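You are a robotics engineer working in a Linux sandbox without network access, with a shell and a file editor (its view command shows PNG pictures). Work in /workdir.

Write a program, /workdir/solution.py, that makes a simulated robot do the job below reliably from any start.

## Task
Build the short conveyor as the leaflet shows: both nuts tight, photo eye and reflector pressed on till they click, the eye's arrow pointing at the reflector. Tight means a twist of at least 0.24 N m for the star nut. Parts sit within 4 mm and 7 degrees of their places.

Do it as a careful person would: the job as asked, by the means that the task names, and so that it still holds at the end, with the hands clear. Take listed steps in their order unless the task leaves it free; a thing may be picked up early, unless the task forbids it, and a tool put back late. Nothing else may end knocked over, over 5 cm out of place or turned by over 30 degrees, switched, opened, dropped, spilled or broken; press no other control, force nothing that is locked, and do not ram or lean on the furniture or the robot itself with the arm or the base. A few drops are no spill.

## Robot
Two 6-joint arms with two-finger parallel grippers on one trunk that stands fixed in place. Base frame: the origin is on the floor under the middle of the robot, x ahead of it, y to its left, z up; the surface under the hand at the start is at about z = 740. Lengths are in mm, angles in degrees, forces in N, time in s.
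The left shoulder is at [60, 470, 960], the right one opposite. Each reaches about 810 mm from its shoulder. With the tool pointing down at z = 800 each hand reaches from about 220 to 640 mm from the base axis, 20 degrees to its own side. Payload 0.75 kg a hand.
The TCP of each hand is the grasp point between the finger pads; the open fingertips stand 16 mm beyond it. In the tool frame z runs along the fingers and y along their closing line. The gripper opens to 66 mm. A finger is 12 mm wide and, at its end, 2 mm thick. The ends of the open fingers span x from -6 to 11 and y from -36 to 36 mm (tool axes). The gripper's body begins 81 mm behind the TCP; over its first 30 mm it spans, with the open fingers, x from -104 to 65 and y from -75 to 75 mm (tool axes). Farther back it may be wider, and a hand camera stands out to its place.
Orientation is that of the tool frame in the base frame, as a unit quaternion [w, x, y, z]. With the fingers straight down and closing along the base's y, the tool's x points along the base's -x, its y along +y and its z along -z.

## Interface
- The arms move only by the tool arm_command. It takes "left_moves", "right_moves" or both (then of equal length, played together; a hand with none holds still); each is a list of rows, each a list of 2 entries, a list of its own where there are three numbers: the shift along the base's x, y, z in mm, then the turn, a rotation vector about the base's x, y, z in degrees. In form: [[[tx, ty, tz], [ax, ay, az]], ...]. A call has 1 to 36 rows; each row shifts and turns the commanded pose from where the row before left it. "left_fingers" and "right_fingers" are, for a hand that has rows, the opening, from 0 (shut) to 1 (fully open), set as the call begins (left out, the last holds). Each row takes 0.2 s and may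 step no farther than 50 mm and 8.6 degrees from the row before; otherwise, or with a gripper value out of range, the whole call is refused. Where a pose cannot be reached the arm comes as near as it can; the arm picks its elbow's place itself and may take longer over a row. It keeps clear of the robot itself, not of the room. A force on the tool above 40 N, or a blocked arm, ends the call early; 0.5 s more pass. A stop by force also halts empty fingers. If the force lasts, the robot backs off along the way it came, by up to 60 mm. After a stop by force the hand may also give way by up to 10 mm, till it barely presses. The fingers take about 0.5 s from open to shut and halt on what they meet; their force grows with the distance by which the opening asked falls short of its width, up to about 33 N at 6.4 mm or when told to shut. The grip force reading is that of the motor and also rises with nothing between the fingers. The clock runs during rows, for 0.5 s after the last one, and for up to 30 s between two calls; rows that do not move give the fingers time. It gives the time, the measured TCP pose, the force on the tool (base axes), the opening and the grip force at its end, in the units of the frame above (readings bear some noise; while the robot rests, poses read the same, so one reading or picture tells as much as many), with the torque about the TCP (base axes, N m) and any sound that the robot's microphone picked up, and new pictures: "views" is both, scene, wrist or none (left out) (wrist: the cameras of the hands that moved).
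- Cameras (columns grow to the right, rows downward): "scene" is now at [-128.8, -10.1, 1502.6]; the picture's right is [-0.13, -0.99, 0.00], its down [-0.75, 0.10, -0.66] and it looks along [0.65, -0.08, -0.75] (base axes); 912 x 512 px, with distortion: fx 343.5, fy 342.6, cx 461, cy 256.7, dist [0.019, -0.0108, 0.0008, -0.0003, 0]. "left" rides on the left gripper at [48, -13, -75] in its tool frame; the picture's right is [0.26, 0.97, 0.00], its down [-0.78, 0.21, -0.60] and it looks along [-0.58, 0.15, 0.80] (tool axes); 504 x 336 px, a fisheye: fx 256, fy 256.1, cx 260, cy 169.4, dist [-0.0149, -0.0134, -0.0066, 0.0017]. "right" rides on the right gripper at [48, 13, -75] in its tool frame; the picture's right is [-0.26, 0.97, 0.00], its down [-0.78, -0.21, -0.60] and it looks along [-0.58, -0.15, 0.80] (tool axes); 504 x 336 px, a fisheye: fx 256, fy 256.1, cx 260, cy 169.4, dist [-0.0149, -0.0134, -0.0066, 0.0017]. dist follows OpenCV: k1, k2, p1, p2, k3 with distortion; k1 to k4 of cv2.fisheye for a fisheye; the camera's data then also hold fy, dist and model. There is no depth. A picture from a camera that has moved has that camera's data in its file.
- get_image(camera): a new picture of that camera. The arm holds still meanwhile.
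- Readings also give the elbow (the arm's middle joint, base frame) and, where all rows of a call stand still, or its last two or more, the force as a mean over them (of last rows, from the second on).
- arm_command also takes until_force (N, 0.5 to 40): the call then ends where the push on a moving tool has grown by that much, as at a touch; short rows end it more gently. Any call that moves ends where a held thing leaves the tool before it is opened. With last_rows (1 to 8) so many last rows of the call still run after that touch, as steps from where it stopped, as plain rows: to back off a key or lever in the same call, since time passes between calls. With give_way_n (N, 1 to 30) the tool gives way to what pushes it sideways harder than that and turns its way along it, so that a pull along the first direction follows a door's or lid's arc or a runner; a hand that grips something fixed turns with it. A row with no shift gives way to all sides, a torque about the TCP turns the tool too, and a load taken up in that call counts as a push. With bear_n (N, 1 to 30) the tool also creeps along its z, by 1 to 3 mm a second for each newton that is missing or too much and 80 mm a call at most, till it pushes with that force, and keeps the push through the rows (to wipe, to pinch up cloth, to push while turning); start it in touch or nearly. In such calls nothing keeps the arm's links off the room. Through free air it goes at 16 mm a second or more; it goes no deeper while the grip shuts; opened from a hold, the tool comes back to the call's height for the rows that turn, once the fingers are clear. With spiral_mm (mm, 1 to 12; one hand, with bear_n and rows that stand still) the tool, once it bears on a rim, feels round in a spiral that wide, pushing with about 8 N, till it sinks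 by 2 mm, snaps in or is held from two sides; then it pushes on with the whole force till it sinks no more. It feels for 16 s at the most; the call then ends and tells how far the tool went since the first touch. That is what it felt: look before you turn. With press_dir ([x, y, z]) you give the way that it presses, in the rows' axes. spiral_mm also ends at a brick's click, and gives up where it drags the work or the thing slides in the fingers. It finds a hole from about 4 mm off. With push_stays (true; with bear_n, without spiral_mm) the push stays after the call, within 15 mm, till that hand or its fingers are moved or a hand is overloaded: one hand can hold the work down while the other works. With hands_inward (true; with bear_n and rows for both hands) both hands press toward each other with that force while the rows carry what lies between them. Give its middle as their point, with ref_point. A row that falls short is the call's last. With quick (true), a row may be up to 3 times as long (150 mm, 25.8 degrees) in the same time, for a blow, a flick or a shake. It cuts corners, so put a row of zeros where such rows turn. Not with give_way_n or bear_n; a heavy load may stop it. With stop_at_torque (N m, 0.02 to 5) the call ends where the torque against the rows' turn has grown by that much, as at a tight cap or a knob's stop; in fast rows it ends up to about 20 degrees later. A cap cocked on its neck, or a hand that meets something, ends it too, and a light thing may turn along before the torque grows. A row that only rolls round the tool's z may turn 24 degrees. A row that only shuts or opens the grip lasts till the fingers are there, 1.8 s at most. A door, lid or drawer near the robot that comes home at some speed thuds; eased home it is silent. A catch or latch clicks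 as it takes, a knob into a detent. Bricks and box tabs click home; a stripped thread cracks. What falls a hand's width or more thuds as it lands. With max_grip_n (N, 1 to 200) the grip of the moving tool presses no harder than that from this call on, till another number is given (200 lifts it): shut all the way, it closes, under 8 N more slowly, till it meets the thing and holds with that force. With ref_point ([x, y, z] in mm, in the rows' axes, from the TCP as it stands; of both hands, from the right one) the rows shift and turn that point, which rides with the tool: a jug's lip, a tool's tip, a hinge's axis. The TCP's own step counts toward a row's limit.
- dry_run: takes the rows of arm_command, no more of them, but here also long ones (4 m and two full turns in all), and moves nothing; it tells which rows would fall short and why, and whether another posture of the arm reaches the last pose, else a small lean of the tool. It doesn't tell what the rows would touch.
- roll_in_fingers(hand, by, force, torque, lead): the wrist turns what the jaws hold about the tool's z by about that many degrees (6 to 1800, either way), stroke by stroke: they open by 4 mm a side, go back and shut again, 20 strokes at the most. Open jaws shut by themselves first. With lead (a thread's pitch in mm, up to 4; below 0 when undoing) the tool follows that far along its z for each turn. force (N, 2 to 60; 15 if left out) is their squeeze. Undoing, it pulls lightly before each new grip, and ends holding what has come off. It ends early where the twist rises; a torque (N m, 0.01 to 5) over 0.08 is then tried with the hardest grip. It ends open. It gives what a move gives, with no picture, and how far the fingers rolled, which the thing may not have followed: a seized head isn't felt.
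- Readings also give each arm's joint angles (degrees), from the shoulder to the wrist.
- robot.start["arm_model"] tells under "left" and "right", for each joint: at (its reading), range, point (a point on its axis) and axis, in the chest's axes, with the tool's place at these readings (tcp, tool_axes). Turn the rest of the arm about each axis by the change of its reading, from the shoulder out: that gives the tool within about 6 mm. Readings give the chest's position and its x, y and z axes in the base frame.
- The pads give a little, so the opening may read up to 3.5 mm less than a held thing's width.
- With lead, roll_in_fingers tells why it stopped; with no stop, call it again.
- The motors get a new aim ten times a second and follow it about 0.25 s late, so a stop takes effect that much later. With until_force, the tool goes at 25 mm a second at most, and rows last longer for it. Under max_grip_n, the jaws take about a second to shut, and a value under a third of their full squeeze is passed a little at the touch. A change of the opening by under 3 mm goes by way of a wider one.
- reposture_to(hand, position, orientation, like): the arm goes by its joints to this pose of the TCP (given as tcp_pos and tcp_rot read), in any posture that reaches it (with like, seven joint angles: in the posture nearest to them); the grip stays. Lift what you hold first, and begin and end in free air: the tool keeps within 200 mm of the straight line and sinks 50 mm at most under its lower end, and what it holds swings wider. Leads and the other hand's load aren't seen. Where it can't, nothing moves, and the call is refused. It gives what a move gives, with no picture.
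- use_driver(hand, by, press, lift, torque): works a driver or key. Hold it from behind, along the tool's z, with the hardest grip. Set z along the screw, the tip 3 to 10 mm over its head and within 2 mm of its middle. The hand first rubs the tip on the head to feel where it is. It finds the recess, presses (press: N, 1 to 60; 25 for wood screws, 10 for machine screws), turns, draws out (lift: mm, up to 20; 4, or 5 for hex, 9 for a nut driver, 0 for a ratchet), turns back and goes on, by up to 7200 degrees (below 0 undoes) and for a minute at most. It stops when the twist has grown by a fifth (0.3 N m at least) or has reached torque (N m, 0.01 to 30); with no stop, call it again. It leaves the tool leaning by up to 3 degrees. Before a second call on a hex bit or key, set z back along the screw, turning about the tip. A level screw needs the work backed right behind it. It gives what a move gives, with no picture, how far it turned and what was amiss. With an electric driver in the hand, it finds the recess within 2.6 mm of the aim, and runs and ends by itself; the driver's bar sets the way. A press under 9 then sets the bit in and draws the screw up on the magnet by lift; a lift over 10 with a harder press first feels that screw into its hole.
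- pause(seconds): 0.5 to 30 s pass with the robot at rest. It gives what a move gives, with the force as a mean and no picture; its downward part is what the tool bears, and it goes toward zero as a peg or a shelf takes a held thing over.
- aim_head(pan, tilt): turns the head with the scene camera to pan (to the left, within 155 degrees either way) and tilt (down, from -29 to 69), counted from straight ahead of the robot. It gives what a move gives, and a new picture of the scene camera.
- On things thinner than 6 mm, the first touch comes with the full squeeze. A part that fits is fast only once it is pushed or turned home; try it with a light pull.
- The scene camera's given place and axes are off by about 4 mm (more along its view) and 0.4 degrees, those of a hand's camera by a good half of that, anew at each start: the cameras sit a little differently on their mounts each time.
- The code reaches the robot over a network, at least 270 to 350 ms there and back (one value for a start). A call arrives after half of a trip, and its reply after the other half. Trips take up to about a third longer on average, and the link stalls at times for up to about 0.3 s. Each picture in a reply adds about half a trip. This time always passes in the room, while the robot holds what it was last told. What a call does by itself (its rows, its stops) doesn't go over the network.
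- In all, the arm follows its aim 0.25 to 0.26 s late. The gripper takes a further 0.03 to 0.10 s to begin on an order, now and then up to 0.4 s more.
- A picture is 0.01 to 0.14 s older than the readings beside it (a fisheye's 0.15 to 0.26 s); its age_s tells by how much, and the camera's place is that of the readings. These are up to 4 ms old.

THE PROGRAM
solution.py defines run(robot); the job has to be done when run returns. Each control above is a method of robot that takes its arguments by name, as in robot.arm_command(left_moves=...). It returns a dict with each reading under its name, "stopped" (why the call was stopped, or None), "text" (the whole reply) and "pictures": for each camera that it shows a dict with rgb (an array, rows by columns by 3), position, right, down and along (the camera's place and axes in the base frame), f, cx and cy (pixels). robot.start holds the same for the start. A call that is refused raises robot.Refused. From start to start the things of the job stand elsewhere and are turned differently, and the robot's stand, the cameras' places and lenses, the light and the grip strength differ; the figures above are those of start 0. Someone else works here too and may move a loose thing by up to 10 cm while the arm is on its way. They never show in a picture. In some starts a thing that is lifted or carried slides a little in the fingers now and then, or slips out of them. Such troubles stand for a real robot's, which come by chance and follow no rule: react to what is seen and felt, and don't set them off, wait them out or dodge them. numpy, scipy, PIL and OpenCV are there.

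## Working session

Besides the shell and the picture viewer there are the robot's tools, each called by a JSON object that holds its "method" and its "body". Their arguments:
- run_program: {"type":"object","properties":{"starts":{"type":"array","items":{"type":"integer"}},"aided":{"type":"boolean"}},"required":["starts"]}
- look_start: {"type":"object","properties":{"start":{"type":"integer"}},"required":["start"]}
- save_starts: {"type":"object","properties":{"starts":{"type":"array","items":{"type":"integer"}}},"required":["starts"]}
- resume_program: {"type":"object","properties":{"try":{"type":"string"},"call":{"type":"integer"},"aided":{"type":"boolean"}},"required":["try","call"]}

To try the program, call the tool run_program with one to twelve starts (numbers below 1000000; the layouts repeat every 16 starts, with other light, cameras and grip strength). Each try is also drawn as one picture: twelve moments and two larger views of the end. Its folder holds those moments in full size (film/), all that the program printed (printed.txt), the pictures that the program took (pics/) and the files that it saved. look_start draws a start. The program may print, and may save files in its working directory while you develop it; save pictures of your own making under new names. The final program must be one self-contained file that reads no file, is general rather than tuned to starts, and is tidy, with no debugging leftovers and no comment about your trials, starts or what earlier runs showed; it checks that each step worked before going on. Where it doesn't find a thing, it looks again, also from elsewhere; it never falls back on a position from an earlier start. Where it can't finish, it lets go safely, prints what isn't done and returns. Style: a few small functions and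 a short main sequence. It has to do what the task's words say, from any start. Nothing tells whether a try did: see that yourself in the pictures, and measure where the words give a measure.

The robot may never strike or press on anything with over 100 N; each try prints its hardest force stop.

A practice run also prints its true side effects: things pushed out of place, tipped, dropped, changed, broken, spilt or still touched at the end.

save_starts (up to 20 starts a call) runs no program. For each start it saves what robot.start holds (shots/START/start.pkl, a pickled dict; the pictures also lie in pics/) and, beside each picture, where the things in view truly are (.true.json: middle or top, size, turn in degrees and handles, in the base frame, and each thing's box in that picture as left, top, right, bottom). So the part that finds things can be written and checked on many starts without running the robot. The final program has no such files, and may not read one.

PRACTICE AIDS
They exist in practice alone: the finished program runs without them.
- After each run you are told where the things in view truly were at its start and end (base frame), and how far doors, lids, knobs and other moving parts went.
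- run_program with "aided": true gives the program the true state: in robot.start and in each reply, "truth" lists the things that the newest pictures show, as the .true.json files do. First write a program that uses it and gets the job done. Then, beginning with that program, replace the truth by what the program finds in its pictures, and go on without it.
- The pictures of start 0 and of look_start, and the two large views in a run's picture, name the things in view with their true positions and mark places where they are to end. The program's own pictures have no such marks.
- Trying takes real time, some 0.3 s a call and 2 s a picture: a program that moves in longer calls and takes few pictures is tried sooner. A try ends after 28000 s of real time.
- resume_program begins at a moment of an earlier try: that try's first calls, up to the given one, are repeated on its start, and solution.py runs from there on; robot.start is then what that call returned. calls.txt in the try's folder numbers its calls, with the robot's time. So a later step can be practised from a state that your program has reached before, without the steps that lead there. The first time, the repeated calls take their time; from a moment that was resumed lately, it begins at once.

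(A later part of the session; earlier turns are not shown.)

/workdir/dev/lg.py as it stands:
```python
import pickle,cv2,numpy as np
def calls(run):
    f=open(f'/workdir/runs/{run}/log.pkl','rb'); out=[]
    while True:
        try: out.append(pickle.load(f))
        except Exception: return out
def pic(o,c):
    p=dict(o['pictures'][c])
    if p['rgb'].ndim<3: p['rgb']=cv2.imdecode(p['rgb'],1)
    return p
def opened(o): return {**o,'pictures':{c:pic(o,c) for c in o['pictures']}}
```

```bash
cd /workdir && cat src/f_plan.py src/g_calib.py; cat dev/rec.py dev/tail.py dev/show.sh dev/rd.py
```

```text
# ---------------------------------------------------------------- planning

def crowding(room):
    return 10 / max(room, 0.7) - 10 / AMPLE


@functools.cache
def assembly(fitted):
    """The frame with so many of its seats filled."""
    solids = [apply(seat.place, solid) for seat in SEATS[:fitted] for solid in seat.kind.shape.solids]
    return Shape(frame_solids() + solids, step=4, crease=0.5, lowest=3)


@dataclasses.dataclass(eq=False)
class Seat:
    """A place on the frame, how deep its part goes in, and how far the tool may lean there."""
    kind: Kind
    place: np.ndarray
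    depth: float
    lean: float
    drop: float = 0  # how high over it the fingers let go
    release: float = 10  # how far they open for that

    def crowding(self):
        """For each turn and grip, the cost of the hand's nearness to the assembly and of looking away from it."""
        tools = self.kind.tools(shift(z=self.drop) @ self.place, "hold")
        cost = np.full(tools.shape[:2], 3 * HARD)
        for index in zip(*np.nonzero(-tools[..., 2, 2] > np.cos(np.radians(self.lean)))):
            body = hand(self.kind.grips[index[1]].width + 2), tools[index]
            outward = max(0, unit(-tools[index][:2, 0]) @ unit(self.place[:2, 3]) + 0.5) * (not self.kind.long)
            cost[index] = crowding(gap(body, [(assembly(SEATS.index(self)), np.eye(4))])) + 1.5 * outward
        return cost

    def costs(self, arm, frame):
        """For each turn and grip, the cost of fitting the part with the frame at this place."""
        cost = self.crowding + arm.strain(self.kind.tools(frame @ self.place, "hold"), self.kind.weight)
        return cost + 20 * (cost > HARD)


SEATS = [Seat(STOP, shift(STOP_SLOT, 0, 24), 26, 32),
         *(Seat(ROLLER, shift(x, 0, 39), 35, 50, 4) for x in SLOTS[:3]),
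         Seat(BRAKE, shift(SLOTS[3], 0, 39), 35, 50, 9, 5),
         *(Seat(BAR, shift(0, y, 50), 34, 32) for y in (RAIL, -RAIL)),
         *(Seat(NUT, shift(0, y, 76), 8, 1) for y in (RAIL, -RAIL)),
         Seat(REFLECTOR, shift(POST[0], -POST[1], 66), 10, 22),
         Seat(EYE, shift(*POST, 66), 10, 22)]
DETOUR = 2.5  # the cost of putting a part down on the way
Plan = collections.namedtuple("Plan", "cost arm grip pick spot")


def planar(place):
    return np.r_[place[:2, 3], heading(place[:3, 0])]


def on_bench_all(poses):
    return np.array([on_bench(*each) for each in poses])


def least(room, kind, places):
    """The least value of a map along the rim of a kind's footprint, for each of the places."""
    corners = kind.shape.corners[ConvexHull(kind.shape.corners[:, :2]).vertices]
    rim = np.vstack([np.linspace(a, b, 2 + int(np.linalg.norm(b - a) / 15))
                     for a, b in zip(corners, np.roll(corners, 1, 0))])
    return room[cells(rim @ np.swapaxes(places[..., :3, :3], -1, -2) + places[..., None, :3, 3])].min(-1)


class Layout:
    """What stands where on the bench, and how it is best moved."""

    def __init__(self, arms, bench, things):
        self.arms, self.bench, self.fitted = arms, bench, 0
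        self.frame, *self.parts = things
        rollers = footprints([part.body for part in self.parts if part.kind.raised])
        self.cradle = signed_distance(filled(rollers) if rollers.any() else rollers)

    @property
    def assembly(self):
        return assembly(self.fitted), self.frame.place

    def others(self, thing):
        return [part.body for part in self.parts if part is not thing] + [self.assembly] * (thing is not self.frame)

    def gap(self, body, thing):
        """The room round a body that belongs to the handling of a thing."""
        return min(gap(body, self.others(thing) + [(TRUNK, np.eye(4))]), self.bench.gap(body))

    def stand_costs(self, places):
        """For each of these places of the frame, the cost of filling its empty seats there."""
        overhang = -least(self.bench.inside, FRAME, places)
        cost = 1.5 * (overhang > 18) + overhang.clip(0) / 40 + (overhang - 75).clip(0) ** 2 / 50
        cost += 60 / least(self.cradle, FRAME, places).clip(1, None)
        for seat in SEATS[self.fitted:]:
            arms = self.arms
            if seat.kind.raised:
                arms = [min(arms, key=lambda arm: self.cradle[cells(arm.shoulder)])]
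            cost += np.min([seat.costs(arm, places).min((-2, -1)) for arm in arms], axis=0)
        return cost

    def stand(self):
        """The place on the bench at which the frame's seats are best within reach."""
        places = on_bench_all(itertools.product(range(375, 480, 10), range(-45, 46, 15), (170, 180, 190, 200)))
        return places[self.stand_costs(places).argmin()]

    def frame_at_stand(self):
        here, there = self.stand_costs(np.array([self.frame.place, self.stand]))
        return here < there + (HARD if self.fitted else 3.5)

    def way_to_stand(self):
        """Places of the frame on its way to the stand, bowed to keep clear of other things."""
        start, t = planar(self.frame.place), np.linspace(0, 1, 60)[:, None]
        change = planar(self.stand) - start
        change[2] = wrap(change[2])
        parts = [signed_distance(footprints([part.body])) for part in self.parts]

        def cost(way):
            fixed = least(np.minimum(self.cradle, self.bench.clear + 15), FRAME, way).clip(None, 30)
            return (np.sum([least(room, FRAME, way).min() < 20 for room in parts]) - fixed.min() / 4
                    - fixed.mean() / 4 + np.linalg.norm(np.diff(way[:, :2, 3], axis=0), axis=1).sum() / 100)

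        bows = itertools.product((0, -0.25 * abs(change[0])), np.array([0, -0.3, 0.3, -0.6]) * abs(change[2]), [0])
        return min((on_bench_all(start + t * change + np.sin(np.pi * t) * bow) for bow in bows), key=cost)

    def drag_grips(self, way):
        """As much of the way as two grips on the frame allow, and these grips."""
        tools = FRAME.tools(way, "hold")[:, 0]
        crowded = [crowding(min(gap((hand(grip.opening), grip.pick), [(self.assembly[0], np.eye(4))]),
                                self.gap((hand(grip.opening), tool), self.frame)))
                   for grip, tool in zip(FRAME.grips, tools[0])]
        left, right = (np.maximum.accumulate(arm.strain(tools)) + crowded for arm in self.arms)
        cost = left[:, :, None] + right[:, None]
        for points in (tools[..., :3, 3], tools[..., :3, 3] - 140 * tools[..., :3, 2]):
            apart = points[:, :, None] - points[:, None]
            near = (np.linalg.norm(apart, axis=-1) < 225) | (apart[..., 1] < -20)
            cost += 100 * np.logical_or.accumulate(near)
        done = np.linspace(0, 1, len(way))
        last = np.argmin(cost.min((1, 2)) - 8 * done - 3 * (done == 1) + 100 * (done < 0.15))
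        indices = np.unravel_index(cost[last].argmin(), cost.shape[1:])
        return way[:last + 1], {arm: FRAME.grips[index] for arm, index in zip(self.arms, indices)}

    def pick_costs(self, arm, part):
        """For each turn and grip, the cost of picking a part up."""
        tools = part.kind.tools(part.place, "pick")
        cost = arm.strain(tools, part.kind.weight) + [grip.cost for grip in part.kind.grips]
        cost += (3 - np.einsum("...ij,ij", tools[..., :3, :3], arm.tool[:3, :3])) / 20
        for index in zip(*np.nonzero(cost < HARD)):
            cost[index] += crowding(self.gap((hand(part.kind.grips[index[1]].opening), tools[index]), part))
        return cost + 20 * (cost > HARD)

    def plan(self, part, seat, way):
        """The best next move of a part toward its seat: into it, or to a spot clear of the frame's way."""
        kind, swept = part.kind, signed_distance(footprints([(FRAME.shape, place) for place in way]))
        picks = {arm: self.pick_costs(arm, part) for arm in self.arms}
        fits = {arm: seat.costs(arm, way[-1]).min(0) for arm in self.arms}
        fits = {arm: cost + (cost - 1).clip(0) ** 2 * (not kind.raised) for arm, cost in fits.items()}
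        in_the_way = len(way) > 1 and least(swept, kind, part.place) < 20

        def plan_for(cost, arm, grip, spot=None):
            pick = kind.tools(part.place, "pick")[picks[arm][:, grip].argmin(), grip]
            return Plan(cost, arm, grip, pick, spot)

        totals = [(picks[arm].min(0) + (fits[arm] + 100 * in_the_way) * (not part.flat), arm) for arm in self.arms]
        best = min((plan_for(total.min(), arm, total.argmin()) for total, arm in totals), key=first)
        if best.cost < 2 * DETOUR or kind.raised or part.flat:
            return best
        for cost, arm, grip, spot in self.detours(part, picks, fits, swept):
            tools = kind.tools(spot, "hold")[:, grip]
            body = hand(kind.grips[grip].opening), tools[arm.strain(tools).argmin()]
            best = min(best, plan_for(cost + crowding(self.gap(body, part)), arm, grip, spot), key=first)
        return best

    def nearest(self, parts, seat, way):
        return min((part for part in parts if part.kind is seat.kind), key=lambda part: self.plan(part, seat, way).cost)

    def spots(self, part):
        """Free places for a part on the bench, and the room round each."""
        yaws = range(0, 360 // min(len(part.kind.alike), 6), 30)
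        spots = on_bench_all(itertools.product(range(270, 640, 25), range(-660, 661, 30), yaws))
        room = np.minimum.reduce([self.bench.room + 10, self.cradle, signed_distance(footprints(self.others(part)))])
        free = least(room, part.kind, spots)
        chosen = np.nonzero(free > 25)[0]
        chosen = chosen[::1 + len(chosen) // 1200]
        return spots[chosen], free[chosen]

    def free_spot(self, load):
        spots, free = self.spots(load.part)
        apart = np.linalg.norm(spots[:, :2, 3] - load.arm.tool[:2, 3], axis=1)
        strain = load.arm.strain(load.tool_for(spots[:, None] @ load.part.kind.alike)).min(1)
        return spots[np.argmin(strain + 100 / free + apart / 200)]

    def meeting(self, load, taker):
        """The place in the air at which the other hand best takes a part over, and the turn and grip for that."""
        kind, giver = load.part.kind, (hand(load.grip.opening), inv(load.held))
        up = unit((0, 0, 1) - unit(giver[1][:3, 2] * (np.ptp(kind.shape.corners, axis=0) < 25)))
        level = pose(rotation=Rotation.align_vectors([(0, 0, 1)], [up])[0].as_matrix())
        places = on_bench_all(itertools.product((380, 420, 460), (-50, 0, 50), range(0, 360, 15)))
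        places = shift(z=170) @ places @ level
        crowded = [[5 * crowding(gap((hand(grip.opening + 14), half @ grip.pick), [giver])) + grip.cost
                    + 100 * (grip.hold[2, 2] > -0.7) for grip in kind.grips] for half in kind.alike]
        cost = taker.strain(kind.tools(places, "hold")) + crowded
        cost += load.arm.strain(load.tool_for(places))[:, None, None]
        where, half, grip = np.unravel_index(cost.argmin(), cost.shape)
        return places[where], kind.alike[half], kind.grips[grip]

    def detours(self, part, picks, fits, swept):
        """The most promising (cost, arm, grip, spot) for putting a part down on the bench."""
        kind, (spots, free) = part.kind, self.spots(part)
        apart = np.linalg.norm(spots[:, :2, 3] - part.place[:2, 3], axis=1)
        own = DETOUR + 40 / free + apart / 500 + 100 * (apart < 40)
        margin = least(swept, kind, spots)
        holds = {arm: arm.strain(kind.tools(spots, "hold")).min(1) for arm in self.arms}
        for arm, other in itertools.product(self.arms, repeat=2):
            onward = (holds[other] + fits[other]).min(1) + 40 / margin.clip(1, None) + 100 * (margin < 35)
            if other is not arm:
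                onward = np.minimum(onward, holds[other].min(1) + fits[other].min() + 3 * DETOUR)
            total = picks[arm].min(0) + holds[arm] + (own + onward)[:, None]
            for spot in np.argsort(total.min(1))[:12]:
                yield total[spot].min(), arm, total[spot].argmin(), spots[spot]


# ---------------------------------------------------------------- calibration

def viewpoint(arm, target, swing, lean, distance):
    """A tool pose within reach from which the hand's camera looks toward the target."""
    tool = turn(z=heading(target - arm.shoulder) + arm.side * swing) @ turn(y=-lean) @ DOWN
    camera = tool @ arm.mount
    tool[:3, 3] = target - distance * camera[:3, :3] @ unit(np.array([0, -0.15, 1])) - camera[:3, 3]
    tool[2, 3] = max(tool[2, 3], BENCH + 135)
    while np.linalg.norm(apply(tool, (0, 0, -WRIST)) - arm.shoulder) > 560:
        tool[:3, 3] += 5 * unit((arm.shoulder - tool[:3, 3]) * (1, 1, 0))
    return tool


def solve_offsets(arms, mounts, sights, frame):
    """Sets the joints' offsets and the cameras' mounts so that all sights of the frame agree; gives its place."""
    def errors(x):
        for arm, values in zip(arms, x[3:].reshape(2, 12)):
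            arm.offsets, arm.mount = values[:6], mounts[arm] @ from_twist(values[6:])
        misses = []
        for arm, joints, seen in sights:
            ahead = shift(*apply(inv(seen), (0, 0, 200))[:2], 40)
            place = arm.forward(joints + arm.offsets) @ arm.mount @ seen
            misses += list(step_between(on_bench(*x[:3]) @ ahead, place @ ahead) / np.repeat((0.6, 0.15), 3))
        return np.r_[misses, (x[:3] - planar(frame)) / 20, x[3:] / np.tile(np.repeat((4, 4, 0.5, 0.2), 3), 2)]

    x = least_squares(errors, np.r_[planar(frame), np.zeros(24)], loss="soft_l1").x
    return on_bench(*x[:3]), np.abs(errors(x)[:6 * len(sights)]).reshape(-1, 6).max(1)


def calibrate(hands, frame):
    """Each hand's camera looks at its own fingertips and at the frame from several sides."""
    tour = [(60, 0, 0, 270), (40, 50, 10, 230), (100, -45, 5, 210), (70, 20, 30, 300), (130, -10, -12, 190)]
    shots, mounts = [], {}
    for arm in hands.arms:
        for aside, *angles in tour:
            goal = viewpoint(arm, frame[:3, 3] + (-40, arm.side * aside, 40), *angles)
            hands.move(arm, *[shift(z=80) @ goal] * (aside == tour[0][0]), goal, still=1)
            shots.append((arm, hands.picture(arm), arm.joints))
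        brightest = np.max([picture["rgb"] for _, picture, _ in shots[-len(tour):]], axis=0)
        view = View({**shots[-1][1], "rgb": brightest}, arm.mount)
        _, tips = view.fit(fingertips(arm.width), np.eye(4), np.repeat((3, 0.3), 3), (20, 14, 10, 6, 4, 3, 2, 2))
        mounts[arm] = arm.mount = inv(tips) @ arm.mount
        hands.move(arm, shift(z=80) @ goal, arm.parking)
    for again in (False, True):
        sights = []
        for arm, picture, joints in shots:
            tool = arm.forward(joints + arm.offsets)
            view = View(picture, tool @ arm.mount, [(jaws(66), tool)])
            start = frame if again else view.aligned(FRAME.shape, frame)
            score, place = view.fit(FRAME.shape, start, np.repeat((30, 10), 3), (8, 6, 4, 3, 2, 2))
            if score > 0.6:
                sights.append((arm, joints, inv(view.camera) @ place))
        if min(sum(sight[0] is arm for sight in sights) for arm in hands.arms) < 2 + again:
            raise Trouble("the hands' cameras don't make out the frame")
        frame, _ = solve_offsets(hands.arms, mounts, sights, frame)
    return frame



# ---- dev recorder
import pickle as _pk, time as _tm
np.set_printoptions(precision=1, suppress=True, linewidth=170)
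class Rec:
    def __init__(s,robot):
        s.r=robot; s.start=robot.start; s.Refused=robot.Refused; s.f=open('log.pkl','wb'); s.n=0; s.tag=''; s.t=0
        s.put('start',{},robot.start)
    def put(s,name,kw,out):
        o=dict(out)
        o['pictures']={c:{**p,'rgb':cv2.imencode('.png',p['rgb'])[1]} for c,p in (out.get('pictures') or {}).items()}
        _pk.dump((s.n,s.tag,name,kw,o),s.f); s.f.flush(); s.t=out.get('time_s',s.t)
    def __getattr__(s,name):
        def call(**kw):
            assert s.n<1400,'too many calls'
            out=getattr(s.r,name)(**kw); s.n+=1; s.put(name,kw,out); return out
        return call
_L=[]
def log(*a):
    if not _L: _L.append(open('dev.txt','w'))
    print(*a,file=_L[0],flush=True)

# ---- dev tracing
import os as _os, traceback as _tb
_best={}; _R=[None]; _depth=[0]; _fits=[]
_os.makedirs('ov',exist_ok=True); cv2.setNumThreads(1)
def _short(x):
    if isinstance(x,np.ndarray) and x.shape==(4,4): return str(np.r_[x[:3,3],heading(x[:3,0]),np.degrees(np.arccos(min(1,abs(x[2,2]))))])
    if isinstance(x,Thing): return x.kind.name+_short(x.place)
    if isinstance(x,Arm): return x.name
    if isinstance(x,Seat): return f'seat{SEATS.index(x)}'
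    if isinstance(x,tuple) and hasattr(x,'_fields') and 'spot' in x._fields: return f'plan({x.cost:.1f} {x.arm.name} g{x.grip} {_short(x.pick)} {None if x.spot is None else planar(x.spot)})'
    if isinstance(x,(int,float,bool,str,np.floating,np.bool_)): return str(round(float(x),1)) if isinstance(x,float) else str(x)
    return ''
_DZ={'conveyor frame':42,'guide bar':13,'star nut':10,'end stop':30,'photo eye':19,'reflector':22}
def _true(b,name,P):
    T=[t for t in b.hands.reply.get('truth') or [] if name in t['name'] and 'cradle' not in t['name']]
    if T:
        t=min(T,key=lambda t:np.linalg.norm(t['centre']-P[:3,3])); c=apply(P,(0,0,_DZ.get(t['name'],0)))
        log(' '*_depth[0]+' T',name,'est-true',c-t['centre'],'yaw %.1f true %.0f tilt %.0f'%(heading(P[:3,0]),t['yaw'],t['tilt']),np.array(t['centre']))
def _truth(b,name,a,r):
    if name=='look_at': _true(b,a[1].kind.name,a[1].place)
    if name=='look_in_hand': _true(b,b.load.part.kind.name,b.load.part.place)
    if name=='look_at_frame': _true(b,'frame',r)
    if name=='look_at_seat': log(' '*_depth[0]+' verdict',r[1]); _true(b,b.placed.part.kind.name,r[0]@b.placed.target)
def _trace(cls,name):
    f=getattr(cls,name)
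    def g(self,*a,**k):
        log(' '*_depth[0]+f'>{name} #{_R[0].n} t{_R[0].t:.0f}',*[_short(x) for x in a]); _depth[0]+=1; _R[0].tag=name
        try: r=f(self,*a,**k)
        except Trouble as e: log(' '*_depth[0]+f'!{name}',e); raise
        finally: _depth[0]-=1
        if name in('look_at','look_in_hand','look_at_frame','look_at_seat'): _truth(self,name,a,r)
        if _short(r): log(' '*_depth[0]+f'<{name}',_short(r))
        return r
    setattr(cls,name,g)
for _c in (Watcher,Mover,Builder):
    for _n in [n for n,f in vars(_c).items() if callable(f) and n[0]!='_' and n not in('view','park','bodies','room','scene','holds')]: _trace(_c,_n)
_fit=View.fit
def _fit2(self,shape,place,spread,*a):
    sc,P=_fit(self,shape,place,spread,*a)
    if __import__('sys')._getframe(1).f_code.co_name not in('settle','evidence') and __import__('sys')._getframe(2).f_code.co_name!='settle':
        n=f'{_R[0].n:04d}_{sum(x==_R[0].n for x in _fits)}'; _fits.append(_R[0].n)
        if sc>=_best.get((_R[0].n,id(shape)),0): log(' '*_depth[0]+f'fit {n} {sc:.2f}',step_between(place,P)); _best[_R[0].n,id(shape)]=sc+.01
        _pk.dump((self.camera,place,P,sc,_R[0].tag,self.edges(shape,P)[1].astype(np.float32)),open(f'ov/{n}.pkl','wb'))
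    return sc,P
View.fit=_fit2
_move=Hands.move
def _move2(self,arm,*goals,**k):
    r=_move(self,arm,*goals,**k); log(' '*_depth[0]+f'. #{_R[0].n} z{goals[-1][2,3]-BENCH:.0f} err',step_between(goals[-1],arm.tool),'F',np.array(r[arm.name+'_wrist_force']).round(),'w',arm.width,'Mz',r[arm.name+'_moment'][2],r['stopped'] or ''); return r
Hands.move=_move2
_roll=Hands.roll
def _roll2(self,arm,angle,*a,**k):
    b=arm.tool; j=arm.joints[5]; r=_roll(self,arm,angle,*a,**k); T=[(t['centre'][2],t['yaw']) for t in r.get('truth') or [] if 'nut' in t['name'] and np.linalg.norm(t['centre']-arm.tool[:3,3])<50]
    log(' '*_depth[0]+f'o #{_R[0].n} by {arm.joints[5]-j:.0f} z{arm.tool[2,3]-BENCH:.0f} d',(arm.tool-b)[:3,3],'tilt',np.degrees(arm.tool[:2,2]),'F',np.array(r[arm.name+'_wrist_force']).round(),'w',arm.width,'Mz',r[arm.name+'_moment'][2],T,(r['stopped'] or '')[:50]); return r
Hands.roll=_roll2
_press=Hands.press
def _press2(self,arm,force,*a,**k):
    b=arm.tool; r=_press(self,arm,force,*a,**k)
    log(' '*_depth[0]+f'p #{_R[0].n} {force} {k or ""} z{arm.tool[2,3]-BENCH:.1f} d',(arm.tool-b)[:3,3],'F',r.get(arm.name+'_mean force'),'went',r.get(f'the {arm.name} tool went since the first touch'),r.get('heard',''),(r['stopped'] or '')[:50]); return r
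Hands.press=_press2
_lift=Kind.lift
def _lift2(self,*a):
    r=_lift(self,*a); log(' '*_depth[0]+f'lift {r:.1f}'); return r
Kind.lift=_lift2
_fa=Hands.find_axis
def _fa2(self,arm,a):
    b=arm.axis; _fa(self,arm,a); log(' '*_depth[0]+'axis',np.degrees(arm.axis-b))
Hands.find_axis=_fa2
_note=Hands.note
def _note2(self,r):
    _note(self,r)
    extra=[l for l in r['text'].split('\n') if not any(l.startswith(p) for p in('time_s','left','right','chest','head ','The picture','pictures','stops so far'))and l.strip()]
    if extra: log(' '*_depth[0]+f'~ #{_R[0].n}',' | '.join(extra)[:400])
    return r
Hands.note=_note2
_run=run
def run(robot):
    _R[0]=Rec(robot); t0=_tm.process_time()
    try: _run(_R[0])
    except Exception: log(_tb.format_exc()); print(_tb.format_exc()[-200:])
    print('sim',round(_R[0].t),'cpu',round(_tm.process_time()-t0))
#!/bin/bash
# show.sh run from to  (call numbers)
awk -v a=$2 -v b=$3 '{ if (match($0,/#[0-9]+/)) n=substr($0,RSTART+1,RLENGTH-1)+0; if (n>=a && n<=b) print }' /workdir/runs/$1/dev.txt | sed -E 's/ +/ /g; s/\[ /[/g; s/ \]/]/g; s/stopped in row/STOP/; s/\(the readings are.*//; s/; the commanded pose is.*//' | grep -v "^ ~ #[0-9]* STOP" | grep -vE "^ (File|[~^]+|return|try:|self\.|r=|raise|builder\.|goal =)|^Traceback|^During|^$" | cut -c1-${4:-150}
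import sys; sys.path.insert(0,'/workdir/dev')
from lg import *
np.set_printoptions(precision=1,suppress=True,linewidth=200)
C=calls(sys.argv[1]); a,b=int(sys.argv[2]),int(sys.argv[3]); h=sys.argv[4]; what=sys.argv[5] if len(sys.argv)>5 else None
from scipy.spatial.transform import Rotation as R
for n,tag,name,kw,o in C[a:b+1]:
    q=o[h+'_tcp_rot']; M=R.from_quat(q[1:]+q[:1]).as_matrix()
    k={x:y for x,y in kw.items() if not x.endswith('moves') and x!='hand'}
    T=[(t['centre'],t['yaw'],t['tilt']) for t in o.get('truth') or [] if what and what in t['name']]
    print(n,'%.0fs'%o['time_s'],name[:4],k or '',np.array(o[h+'_tcp_pos']),'yaw %.0f'%np.degrees(np.arctan2(M[1,0],M[0,0])),'j6',o[h+'_joint angles'][6],'w',o[h+'_gripper_width'],'F',np.array(o[h+'_wrist_force']).round(),'Mz',o[h+'_moment'][2],T or '',o.get('sound',''))
```

```bash
cd /workdir && for s in 107 111 115 114 105 100; do echo "== $s"; grep -nE "^ *!step|^ *!worked|>hand_over|>put_down|>put_away" runs/019_start$s/dev.txt | cut -c1-170 | head -14; done
```

```text
== 107
42:   >put_down #33 t134 [ 520. -510.  740.    0.    0.]
79:   >put_down #51 t174 [520. 540. 740.   0.   0.]
117:   >put_down #69 t217 [320. -30. 740.  30.   0.]
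160:   >put_down #91 t262 [420. 480. 740.  30.   0.]
200:   >put_down #109 t305 [320. -30. 740.  30.   0.]
241:   >put_down #130 t348 [495. 480. 740.  90.   0.]
1162: !step the star nut isn't where it was
1186: !step the star nut isn't where it was
1210: !step the star nut isn't where it was
1235: !step the star nut isn't where it was
1259: !step the star nut isn't where it was
1284: !step the star nut isn't where it was
1310: !step the star nut isn't where it was
== 111
43:   >put_down #35 t136 [ 470. -630.  740.    0.    0.]
81:   >put_down #54 t180 [520. 540. 740.   0.   0.]
120:   >put_down #72 t224 [320. -30. 740.  30.   0.]
160:   >put_down #90 t266 [320. 240. 740.   0.   0.]
199:   >put_down #107 t304 [320. -30. 740.  30.   0.]
237:   >put_down #126 t346 [320. 330. 740.  90.   0.]
363: !step stopped in row 1 (right hand): the held thing left the tool; the commanded pose is now the measured one
403:  >hand_over #208 t564
425:  >put_away #222 t603
426:   >put_down #222 t603 [545. 180. 740.  90.   0.]
1148: !step the fingers missed the star nut
1190: !step the fingers missed the star nut
1229: !step the fingers missed the star nut
1267: !step the fingers missed the star nut
== 115
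37: >put_down #34 t141 [ 570. -420.  750.  150.   30.]
52: !step stopped in row 5 (right hand): the force on the tool passed its limit at 40 N (the readings are from after the stop); the commanded pose is now the measured one
59: !step stopped in row 3 (right hand): the force on the tool passed its limit at 40 N (the readings are from after the stop); the commanded pose is now the measured one
66: !step stopped in row 4 (right hand): the force on the tool passed its limit at 40 N (the readings are from after the stop); the commanded pose is now the measured one
73: !step stopped in row 3 (right hand): the force on the tool passed its limit at 40 N (the readings are from after the stop); the commanded pose is now the measured one
80: !step stopped in row 3 (right hand): the force on the tool passed its limit at 40 N (the readings are from after the stop); the commanded pose is now the measured one
109:   >put_down #63 t205 [ 470. -570.  740.    0.    0.]
148:   >put_down #83 t251 [520. 570. 740.   0.   0.]
189:   >put_down #102 t297 [320. -30. 740.  30.   0.]
228:   >put_down #122 t338 [320. 240. 740.   0.   0.]
266:   >put_down #139 t379 [320. -30. 740. 120.   0.]
307:   >put_down #160 t424 [295. 330. 740.  90.   0.]
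426:  >hand_over #230 t613
451:  >put_away #245 t654
== 114
41: >put_down #35 t139 [ 520. -630.  750.    0.   46.]
80:   >put_down #55 t187 [545. 480. 740.   0.   0.]
120:   >put_down #74 t234 [320. -30. 740.  30.   0.]
158:   >put_down #93 t279 [395. 390. 740.  30.   0.]
198:   >put_down #112 t327 [345.   0. 740.  60.   0.]
236:   >put_down #130 t378 [320. 240. 740.  60.   0.]
764:  >hand_over #358 t886
784:  >put_away #370 t924
785:   >put_down #370 t924 [545. 540. 740.   0.   0.]
822:  >put_down #389 t964 [470. 480. 740.   0.   0.]
1182: !step the star nut isn't where it was
== 105
41:   >put_down #33 t136 [ 495. -600.  740.    0.    0.]
82:   >put_down #55 t182 [545. 480. 740.   0.   0.]
132:   >put_down #80 t237 [320.   0. 740.  30.   0.]
169:   >put_down #98 t276 [320. 300. 740.   0.   0.]
207:   >put_down #116 t317 [320. -30. 740. 120.   0.]
246:   >put_down #136 t360 [370. 390. 740.   0.   0.]
1458: !step the photo eye doesn't sit right
== 100
43:   >put_down #34 t136 [ 470. -570.  740.    0.    0.]
83:   >put_down #55 t181 [470. 540. 740.   0.   0.]
123:   >put_down #76 t227 [295.   0. 740.  30.   0.]
164:   >put_down #94 t268 [320. 450. 740.  30.   0.]
202:   >put_down #112 t311 [295. -30. 740.  60.   0.]
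243:   >put_down #132 t356 [395. 450. 740.  90.   0.]
553: !step the plain roller doesn't go into its seat
```

```bash
cd /workdir && dev/show.sh 019_start107 86 99 170; python3 dev/rd.py 019_start107 88 98 left nut | cut -c1-220; sed -n 1140,1163p runs/019_start107/dev.txt | cut -c1-150
```

```text
 . #86 z33 err [2.7 -2.9 2.7 -0.7 -0.3 0.1] F [-9. 16. 4.] w 45.7 Mz -0.03 
 . #87 z23 err [3. -5.4 3.6 -1.3 -0.5 0.1] F [-7. 13. 4.] w 45.7 Mz -0.07 
 . #88 z23 err [1.5 -3.6 2.6 -0.6 -0.4 0.] F [2. -2. 3.] w 45.7 Mz 0.14 
 . #89 z23 err [-0.7 1.5 -0.3 0.3 0.2 -0.] F [9. -19. -8.] w 45.7 Mz 0.02 
 . #90 z23 err [1.2 -0.1 0.9 -0.1 -0.1 0.1] F [-8. 16. 5.] w 45.7 Mz 0.02 
 >shut #90 t261 
 <pick plan(6.6 left g6 [317.2 -27.2 763.3 119.4 10.] [420. 480. 30.])
 >put_down #91 t262 [420. 480. 740. 30. 0.]
 >travel #91 t262 left [419.1 480. 794.7 180. 10.]
 . #92 z99 err [1.3 -0. 0.4 0.3 0.1 0.2] F [-1. 0. -8.] w 29.9 Mz 0.0 
 . #93 z99 err [0.2 -3.5 3. 0.1 -0.3 -0.1] F [-12. -1. 1.] w 29.9 Mz 0.12 
 . #94 z55 err [-0.3 1.2 0.1 -0.1 0.2 -0.1] F [3. -2. 6.] w 29.9 Mz -0.01 
 >look_in_hand #94 t273
 fit 0095_0 0.27 [0.1 0. -0. 0. -0. -0.]
 fit 0095_1 0.34 [0.9 -0. 0.4 0. -0.1 0.]
 fit 0095_8 0.43 [-0.8 -0.1 -0.1 -0. 0.2 -0.]
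 T star nut est-true [-3.3 1. -9.9] yaw -90.1 true 105 tilt 1 [424. 480. 781.]
 . #96 z45 err [0.8 1.1 0.5 -0.1 -0.6 0.] F [-11. -0. 3.] w 29.9 Mz 0.08 
 . #97 z32 err [0.2 -0.1 -0.2 0.2 0.3 -0.1] F [-9. -2. 5.] w 29.9 Mz -0.06 
 >let_go #97 t277 left 46
 . #99 z76 err [1.9 0.7 0.7 0.2 -0.6 0.3] F [-1. 0. -10.] w 45.9 Mz 0.03 
>step #99 t280 0
 >travel #99 t280 left [200. 564. 1050. -160. 0.]
88 258s arm_  [326.9 -31.5 769.1] yaw 125 j6 1.7 w 45.7 F [ 2. -2.  3.] Mz 0.14 [([326.0, -34.0, 750.0], 29.0, 0), ([538.0, -391.0, 750.0], -34.0, 0)] 
89 260s arm_  [324.5 -26.6 766.2] yaw 125 j6 1.7 w 45.7 F [  9. -19.  -8.] Mz 0.02 [([326.0, -34.0, 750.0], 29.0, 0), ([538.0, -391.0, 750.0], -34.0, 0)] 
90 261s arm_  [326.5 -28.1 767.4] yaw 125 j6 1.5 w 45.7 F [-8. 16.  5.] Mz 0.02 [([326.0, -34.0, 750.0], 29.0, 0), ([538.0, -391.0, 750.0], -34.0, 0)] 
91 262s arm_ {'left_fingers': 0.0} [327.1 -28.7 767.3] yaw 125 j6 1.5 w 30.7 F [-9. 16.  5.] Mz 0.01 [([328.0, -34.0, 750.0], 30.0, 0), ([538.0, -391.0, 750.0], -34.0, 0)] 
92 265s arm_  [326.3 -29.4 843. ] yaw 124 j6 1.6 w 29.9 F [-1.  0. -8.] Mz 0.0 [([329.0, -35.0, 824.0], 44.0, 0), ([538.0, -391.0, 750.0], -34.0, 0)] 
93 271s arm_  [424.2 479.1 844.8] yaw -173 j6 -2.4 w 29.9 F [-12.  -1.   1.] Mz 0.12 [([425.0, 474.0, 829.0], 105.0, 1), ([538.0, -391.0, 750.0], -34.0, 0)] 
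94 273s arm_  [423.8 486.6 797.2] yaw -173 j6 -3.8 w 29.9 F [ 3. -2.  6.] Mz -0.01 [([425.0, 480.0, 782.0], 105.0, 1), ([538.0, -391.0, 750.0], -34.0, 0)] 
95 274s arm_ {'views': 'wrist'} [423.4 486.6 796. ] yaw -173 j6 -3.8 w 29.9 F [ 1. -0.  6.] Mz 0.0 [([424.0, 480.0, 781.0], 105.0, 1), ([538.0, -391.0, 750.0], -34.0, 0)] 
96 275s arm_  [425.9 484.8 787.4] yaw -173 j6 -3.1 w 29.9 F [-11.  -0.   3.] Mz 0.08 [([425.0, 480.0, 771.0], 105.0, 6), ([538.0, -391.0, 750.0], -34.0, 0)] 
97 277s arm_  [425.3 483.9 773.5] yaw -173 j6 -2.5 w 29.9 F [-9. -2.  5.] Mz -0.06 [([425.0, 479.0, 758.0], 105.0, 7), ([538.0, -391.0, 750.0], -34.0, 0)] 
98 278s arm_ {'left_fingers': 0.696969696969697} [426.6 483.5 773.6] yaw -173 j6 -2.6 w 45.9 F [-3.  0.  5.] Mz -0.06 [([413.0, 479.0, 753.0], 100.0, 37), ([538.0, -391.0, 750.0], -34.0, 0)] 
 >travel #549 t1313 right [ 200. -564. 1050.  160.    0.]
  . #550 z310 err [-0.9  2.1 -1.3  0.4  0.4 -0.1] F [-6.  5. -9.] w 52.0 Mz -0.02 
 >survey #550 t1321 0
  >find_frame #551 t1322 
   fit 0551_0 0.80 [-0.4 -0.3 -0.2 -0.   0.  -0. ]
 >carry #551 t1322 star nut[403.4 481.5 740.   52.    0. ] seat8 
  >pick #551 t1322 star nut[403.4 481.5 740.   52.    0. ] seat8 
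   >travel #551 t1322 left [ 403.4  481.5  854.  -158.     0. ]
    . #552 z114 err [-0.3 -0.9  2.5  0.3 -0.5 -0.1] F [-11.   1.   3.] w 65.5 Mz 0.0 
   >look_at #552 t1327 left star nut[403.4 481.5 740.   52.    0. ]
    fit 0553_0 0.55 [ 0.9 -1.  -0.1  0.   0.  -0.6]
    fit 0553_26 0.62 [ 0.   0.  -0.1  0.   0.  -0.3]
    T star nut est-true [-8.6  1.4 -3.2] yaw 47.1 true 100 tilt 37 [413. 479. 753.]
   >travel #553 t1328 left [ 404.4  480.4  808.8 -162.9    0. ]
    . #554 z69 err [-0.3 -0.6  1.5  0.3 -0.   0.2] F [3. 0. 6.] w 65.5 Mz 0.03 
   >look_at #554 t1330 left star nut[404.4 480.4 739.8  47.1   0. ]
    fit 0555_0 0.46 [ 0.8  0.2 -0.1  0.   0.  -0.6]
    fit 0555_26 0.48 [-0.1 -0.1 -0.1  0.   0.  -0.6]
    fit 0555_27 0.50 [ 0.  -0.1 -0.1  0.   0.  -0.6]
    !look_at the star nut isn't where it was
   !pick the star nut isn't where it was
  !carry the star nut isn't where it was
 !step the star nut isn't where it was
>step #555 t1331 1
```

```bash
cd /workdir && sed -n 340,366p runs/019_start111/dev.txt | sed -E 's/ +/ /g' | cut -c1-150; echo ...; sed -n 1105,1150p runs/019_start111/dev.txt | sed -E 's/ +/ /g'| cut -c1-150
```

```text
 >travel #186 t509 right [ 473.9 -463.8 835.4 86.5 10. ]
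 . #187 z95 err [ 0.1 1.2 0.8 0.1 -0.1 -0.1] F [3. 1. 6.] w 65.8 Mz -0.08 
 >look_at #187 t510 right end stop[ 473.3 -473.2 740.2 -3.5 0. ]
 fit 0188_0 0.59 [-0.9 -1.8 -0.6 0. 0.3 -0.1]
 fit 0188_12 0.62 [-1.5 5. -2.1 0.1 0.3 -0.1]
 T end stop est-true [-4.5 -0.3 -0.5] yaw -3.6 true 176 tilt 0 [ 477. -475. 770.]
 >close_in #188 t512 right [ 472.7 -473.7 790.3 86.5 10. ] 36
 . #189 z78 err [ 0.9 -0.2 -0.2 -0.4 0. 0.2] F [3. 1. 5.] w 35.9 Mz -0.09 
 . #190 z60 err [-0.2 -1.2 -0.4 0.1 -0.2 -0.1] F [3. 1. 6.] w 35.9 Mz -0.04 
 . #191 z50 err [ 0.7 0.6 -1.3 0.1 -0.2 -0. ] F [2. 1. 6.] w 35.9 Mz -0.12 
 >shut #191 t518 
 <pick plan(0.6 right g6 [ 472.7 -473.7 790.3 86.5 10. ] None)
 >fit #192 t520 seat0
 >line_up #192 t520 [156.2 0. 24. 180. 0. ] 29
 >outlook #192 t520 [217.1 40. 857.6 -90.1 10. ]
 <outlook [217.1 -0. 857.6 -90.1 10. ]
 >travel #192 t520 right [217.1 -0. 857.6 -90.1 10. ]
 . #193 z153 err [ 1.5 -0.1 -0.7 -0.1 -0.4 0.1] F [-1. 0. -9.] w 21.0 Mz 0.11 
 ~ #194 stopped in row 1 (right hand): the held thing left the tool; the commanded pose is now the measured one
 !travel stopped in row 1 (right hand): the held thing left the tool; the commanded pose is now the measured one
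 !line_up stopped in row 1 (right hand): the held thing left the tool; the commanded pose is now the measured one
 !fit stopped in row 1 (right hand): the held thing left the tool; the commanded pose is now the measured one
 !carry stopped in row 1 (right hand): the held thing left the tool; the commanded pose is now the measured one
 !step stopped in row 1 (right hand): the held thing left the tool; the commanded pose is now the measured one
>step #194 t525 1
 >draw_back #194 t525
 >let_go #194 t525 right 14.0
...
 >insert #492 t1149 [ 370.4 -40.2 837.3 -150.1 0.4]
 >work_in #492 t1149 [ 370.4 -40.2 844.3 -150.1 0.4]
 >lower #492 t1149 [ 370.4 -40.2 844.3 -150.1 0.4]
 . #493 z104 err [-0.4 0.2 1.8 -0.2 -0.1 0.1] F [ 8. 12. -5.] w 31.2 Mz 0.0 
 <lower True
 <work_in True
 ~ #494 the right tool went since the first touch: [2.3, 0.4, -5.4] | stopped in row 4 (right hand): it sank and bears again, or is held from two side
 p #494 6 {'spiral_mm': 3} z91.6 d [ 7.6 4.4 -14.6] F [7.66, 9.07, 7.83] went [2.3, 0.4, -5.4] stopped in row 4 (right hand): it sank and bears a
 <insert True
 >stroke #494 t1159 
 o #495 by 133 z91 d [ 3.5 -5.4 -0.4] tilt [3.7 3.3] F [5. 4. 5.] w 30.7 Mz 0.12 [(826.0, -70.0)] 
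 >let_go #495 t1168 right 40
 . #497 z136 err [-1. 2.6 5. 0.6 -0.5 0.1] F [ 6. 7. -5.] w 39.7 Mz 0.03 
 >confirm #497 t1172 seat7
 >look_at_seat #497 t1172 45
 >travel #497 t1172 right [ 371.2 -40.6 884.1 -150.1 0. ]
 . #498 z144 err [-2.8 -0.7 -1.1 -0.2 -0.1 -0.2] F [-13. -19. -2.] w 39.7 Mz -0.01 
 >look_at_frame #500 t1179 
 fit 0500_0 0.69 [-0.9 0.5 -2.1 0.1 -0.6 -0. ]
 T frame est-true [-8.1 1.8 -0.1] yaw 179.9 true 179 tilt 1 [378. 40. 780.]
 <look_at_frame [370.3 41.8 737.9 179.9 0.6]
 fit 0500_2 0.20 [ 0.6 -0.1 0.4 0.1 0.2 -0. ]
 verdict False
 T star nut est-true [-18.7 6.7 -1.3] yaw -60.1 true -71 tilt 7 [388. -47. 825.]
 >tighten #500 t1179 [370.3 41.8 737.9 179.9 0.6]
 o #501 by 133 z142 d [ 1. 0.9 -1.6] tilt [0.5 0. ] F [4. 3. 2.] w 65.2 Mz 0.02 [] 
 o #502 by -50 z141 d [-1.7 0. -1.2] tilt [-0. -0.1] F [-7. -7. -1.] w 65.2 Mz 0.01 [] 
 o #503 by -50 z142 d [ 0.1 -0.1 1.4] tilt [-0.1 -0.2] F [-11. -14. -2.] w 65.2 Mz -0.04 [] 
 o #504 by -50 z144 d [ 0.5 -0.3 1.8] tilt [-0.1 -0.3] F [-12. -18. -1.] w 65.2 Mz 0.03 [] 
 o #505 by -50 z144 d [1. 0.1 0.1] tilt [ 0.3 -0.4] F [ -7. -11. -0.] w 65.2 Mz 0.02 [] 
 o #506 by -50 z142 d [ 0.1 0.1 -1.6] tilt [ 0.4 -0.5] F [-4. -7. 0.] w 65.2 Mz -0.01 [] 
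 o #507 by -50 z139 d [-0.7 -0.3 -3. ] tilt [ 0.5 -0.6] F [ 8. 11. 3.] w 65.2 Mz -0.06 [] 
 axis [ 0.4 -0.1 0. ]
 >close_in #507 t1196 right [369.2 -40.3 840.7 16.6 0. ] 52
 . #508 z129 err [ 0.7 -0.7 -1.4 -0.1 0.3 0.1] F [-1. 0. 6.] w 51.5 Mz 0.01 
 . #509 z111 err [ 1.1 -0.7 -0.1 -0.1 0.2 0.1] F [3. 4. 6.] w 51.5 Mz 0.06 
 . #510 z101 err [-0.8 -0.3 -0.4 0.1 0. 0.1] F [3. 3. 6.] w 51.5 Mz 0.01 
 >shut #510 t1200 
 !shut the fingers missed the star nut
 !tighten the fingers missed the star nut
 !confirm the fingers missed the star nut
 !fit the fingers missed the star nut
 !carry the fingers missed the star nut
 !step the fingers missed the star nut
>step #511 t1202 1
 >draw_back #511 t1202
```

```bash
cd /workdir; dev/show.sh 019_start111 476 492 150; python3 dev/rd.py 019_start111 490 497 right nut | cut -c1-250
```

```text
 >travel #476 t1120 right [344.1 -396.7 809.1 179.8 0.]
 . #477 z69 err [0.8 1.9 1.5 -0.1 -0.2 -0.] F [2. 3. 7.] w 65.8 Mz -0.02 
 >look_at #477 t1123 right star nut[344.1 -396.7 740.1 29.8 0.]
 fit 0478_0 0.70 [0.7 -0.8 0.1 0. -0. 0.1]
 fit 0478_27 0.73 [0. 0. 0. -0. -0. 0.4]
 T star nut est-true [-5.2 1.5 -3.] yaw 29.5 true 37 tilt 37 [350. -399. 753.]
 >close_in #478 t1124 right [344.8 -397.5 764. 179.5 0.] 46
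 . #479 z52 err [0.5 -0. -0.1 0.2 0. 0.3] F [2. 2. 6.] w 45.8 Mz 0.05 
 . #480 z34 err [-0.3 0.5 -0.6 0.1 -0. 0.4] F [4. -0. 7.] w 45.8 Mz 0.13 
 . #481 z24 err [-0.3 0.5 -0.8 0.1 -0. -0.6] F [2. -0. 6.] w 45.8 Mz -0.03 
 >shut #481 t1130 
 <pick plan(1.6 right g5 [344.8 -397.5 764. 179.5 0.] None)
 >fit #482 t1132 seat7
 >line_up #482 t1132 [0. 82. 76. 120. 0.] 11
 >outlook #482 t1132 [369.4 -38.9 865.2 -149.9 0.]
 <outlook [369.4 -38.9 865.2 -149.9 0.]
 >travel #482 t1132 right [369.4 -38.9 865.2 -149.9 0.]
 . #483 z128 err [1.1 1.3 -0.3 0.2 -0.6 0.1] F [-0. 0. -10.] w 31.2 Mz -0.05 
 . #484 z128 err [0.5 -1.5 -1.8 -0.3 -0. -0.2] F [-12. -18. -2.] w 31.2 Mz 0.0 
 >look_in_hand #484 t1139
 fit 0485_0 0.36 [0.3 -0. -0. -0. -0. -0.]
 fit 0485_2 0.39 [-0.4 -0.3 -0.7 -0.2 -0. -0.1]
 fit 0485_6 0.43 [-1.7 0. -1.4 0. 0.3 0.]
 T star nut est-true [-7.6 1.1 -4.6] yaw -60.1 true 67 tilt 37 [378. -41. 858.]
 >look_at_frame #485 t1140 
 fit 0485_13 0.81 [1.7 -1.9 -1.8 -0.1 -0.5 -0.2]
 T frame est-true [-7.2 1.3 0.2] yaw 179.9 true 179 tilt 1 [378. 40. 780.]
 <look_at_frame [371.2 41.3 738.2 179.9 0.5]
 >travel #485 t1140 right [370.3 -40.6 863.5 -150.1 0.5]
 . #486 z138 err [0. 1.3 -0.6 0.1 0. 0.4] F [0. 1. -8.] w 31.2 Mz 0.0 
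 . #487 z138 err [-0.5 1.2 1.4 -0.1 0.2 0.3] F [14. 22. -1.] w 31.2 Mz -0.04 
 . #488 z123 err [0.7 -0.5 0.8 0.2 -0.2 -0.2] F [2. 4. 5.] w 31.2 Mz -0.01 
 >look_in_hand #488 t1144
 fit 0489_0 0.43 [0.2 -0. -0.1 -0. -0. -0.]
 T star nut est-true [-8. 1.7 -5.2] yaw -60.1 true 68 tilt 37 [379. -43. 856.]
 fit 0489_13 0.82 [-0. 0.2 -0. -0. 0. -0.]
 . #490 z116 err [0.7 -0.9 -0.9 0.1 -0.1 -0.1] F [2. 2. 5.] w 31.2 Mz 0.03 
 . #491 z111 err [-0.8 -1.1 -3.2 -0.4 0.2 -0.1] F [-11. -16. 1.] w 31.2 Mz 0.02 
 . #492 z108 err [-0.2 0.3 -2.3 -0.2 -0.1 0.1] F [11. 16. -5.] w 31.2 Mz -0.08 
 <line_up [370.4 -40.2 837.3 -150.1 0.4]
 >insert #492 t1149 [370.4 -40.2 837.3 -150.1 0.4]
 >work_in #492 t1149 [370.4 -40.2 844.3 -150.1 0.4]
 >lower #492 t1149 [370.4 -40.2 844.3 -150.1 0.4]
490 1147s arm_  [376.5 -39.8 851.3] yaw -147 j6 21.9 w 31.2 F [2. 2. 5.] Mz 0.03 [([327.0, 238.0, 750.0], -114.0, 0), ([379.0, -43.0, 847.0], 67.0, 37)] 
491 1148s arm_  [375.  -40.  843.9] yaw -147 j6 22.1 w 31.2 F [-11. -16.   1.] Mz 0.02 [([327.0, 238.0, 750.0], -114.0, 0), ([377.0, -42.0, 840.0], 67.0, 37)] 
492 1149s arm_  [375.6 -38.6 841.9] yaw -147 j6 22.0 w 31.2 F [11. 16. -5.] Mz -0.08 [([327.0, 238.0, 750.0], -114.0, 0), ([378.0, -41.0, 838.0], 68.0, 37)] 
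493 1150s arm_  [375.4 -38.7 842. ] yaw -147 j6 21.9 w 31.2 F [ 8. 12. -5.] Mz 0.0 [([327.0, 238.0, 750.0], -114.0, 0), ([378.0, -41.0, 838.0], 68.0, 37)] 
494 1159s arm_ {'bear_n': 6, 'press_dir': [0, 0, -1], 'spiral_mm': 3} [382.8 -34.4 827.8] yaw -147 j6 22.1 w 30.6 F [-4. -7. -2.] Mz -0.03 [([327.0, 238.0, 750.0], -114.0, 0), ([387.0, -36.0, 825.0], 57.0, 7)] 
495 1168s arm_ {'stop_at_torque': 0.3} [386.3 -39.8 827.4] yaw 80 j6 154.6 w 30.7 F [5. 4. 5.] Mz 0.12 [([327.0, 238.0, 750.0], -114.0, 0), ([387.0, -47.0, 826.0], -70.0, 14)] 
496 1169s arm_ {'right_fingers': 0.6060606060606061} [383.8 -35.8 827.5] yaw 80 j6 155.2 w 39.6 F [1. 1. 0.] Mz 0.06 [([327.0, 238.0, 750.0], -114.0, 0), ([388.0, -47.0, 825.0], -72.0, 6)] 
497 1172s arm_  [380.2 -36.  877.3] yaw 80 j6 155.2 w 39.7 F [ 6.  7. -5.] Mz 0.03 [([327.0, 238.0, 750.0], -114.0, 0), ([388.0, -47.0, 825.0], -71.0, 7)] 
```

```bash
cd /workdir && for r in runs/019_start*; do echo "== $r"; grep -E "p #[0-9]+ 6 " $r/dev.txt | sed -E 's/ +/ /g' | cut -c1-170; done; ls runs | sed 's/_.*//' | uniq -c | tail -5
```

```text
== runs/019_start100
 p #505 6 {'spiral_mm': 3} z102.0 d [ 2.1 1.4 -4.9] F [-0.12, 0.32, 10.79] went [1.9, 1.2, -4.9] 
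 p #596 6 {'spiral_mm': 3} z104.1 d [ 1.4 -1.2 -3.6] F [-3.93, 4.51, 10.99] went [1.4, -0.9, -2.7] stopped in row 4 (left hand): it sank and bears ag
== runs/019_start102
 p #440 6 {'spiral_mm': 3} z105.0 d [-0.2 -0.3 -4.1] F [-0.77, -1.06, 10.14] went [0.1, 0.2, -0.7] stopped in row 4 (right hand): the force on the to
 p #528 6 {'spiral_mm': 3} z105.5 d [-0.1 0.3 -1. ] F [-0.51, -1.16, 10.69] went [0.0, 0.3, -1.2] 
== runs/019_start103
 p #546 6 {'spiral_mm': 3} z102.4 d [-0.3 -0.8 -2.9] F [1.03, 1.66, 10.32] went [-0.3, -0.4, -0.9] 
 p #644 6 {'spiral_mm': 3} z101.3 d [-0.4 0.3 -1.8] F [0.79, -1.69, 10.24] went [-0.5, 0.3, -1.6] 
== runs/019_start105
 p #493 6 {'spiral_mm': 3} z101.4 d [-1.2 0.8 -3.2] F [-3.1, -0.84, 10.26] went [-0.2, -0.3, -1.2] 
 p #575 6 {'spiral_mm': 3} z103.7 d [-0.1 0.2 -1.6] F [0.45, -0.51, 10.67] went [0.1, 0.1, -1.2] 
== runs/019_start107
 p #482 6 {'spiral_mm': 3} z101.3 d [ 0. -0.2 -3.7] F [0.07, -1.16, 10.46] went [0.3, 0.2, -0.7] stopped in row 4 (right hand): the force on the to
== runs/019_start108
 p #513 6 {'spiral_mm': 3} z101.9 d [ 1.1 1. -1.8] F [-0.4, -1.18, 10.13] went [0.8, 0.8, -1.9] 
 p #615 6 {'spiral_mm': 3} z103.2 d [ 0.2 0.5 -1.3] F [-0.23, -2.88, 10.54] went [0.1, 0.4, -1.6] 
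== runs/019_start110
 p #572 6 {'spiral_mm': 3} z101.8 d [ 0.4 0.6 -2.1] F [-1.44, -1.85, 10.6] went [0.1, 0.2, -0.2] stopped in row 4 (right hand): the force on the to
 p #665 6 {'spiral_mm': 3} z100.3 d [-0. 0.4 -3.1] F [0.34, -0.73, 10.57] went [0.0, 0.0, -0.9] 
== runs/019_start111
 p #494 6 {'spiral_mm': 3} z91.6 d [ 7.6 4.4 -14.6] F [7.66, 9.07, 7.83] went [2.3, 0.4, -5.4] stopped in row 4 (right hand): it sank and bears a
 p #622 6 {'spiral_mm': 3} z104.1 d [-0.3 0.3 -1.6] F [3.12, -1.44, 10.09] went [-0.4, 0.1, -1.2] 
== runs/019_start114
 p #499 6 {'spiral_mm': 3} z103.3 d [-0.2 -0.8 -1.9] F [-2.09, -0.88, 10.46] went [0.3, 0.0, -1.0] 
 p #594 6 {'spiral_mm': 3} z102.4 d [ 0.1 0.4 -1.8] F [0.43, -0.93, 10.62] went [0.2, 0.0, -1.0] 
== runs/019_start115
 p #541 6 {'spiral_mm': 3} z102.1 d [ 0.6 -0.7 -1.5] F [1.94, -2.5, 10.12] went [0.5, -1.2, -1.7] 
 p #630 6 {'spiral_mm': 3} z101.6 d [-0.3 0.4 -2.9] F [0.1, -2.12, 10.23] went [-0.1, 0.4, -1.1] 
== runs/019_start6
 p #463 6 {'spiral_mm': 3} z103.7 d [ 3.5 0.2 -1.4] F [-2.74, -0.01, 10.48] went [3.2, 0.0, -1.3] 
 p #546 6 {'spiral_mm': 3} z104.9 d [ 0.6 0. -1.1] F [-1.04, -0.32, 10.74] went [0.3, 0.0, -0.9] 
== runs/019_start8
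 p #457 6 {'spiral_mm': 3} z101.5 d [ 1.6 -0.3 -3.3] F [0.31, 1.93, 9.41] went [0.5, 0.2, -1.6] 
 p #538 6 {'spiral_mm': 3} z101.3 d [-0.2 0.2 -1.6] F [0.63, -0.34, 10.66] went [0.0, 0.2, -1.5] 
      3 014
      6 015
     12 016
      2 018
     12 019
```

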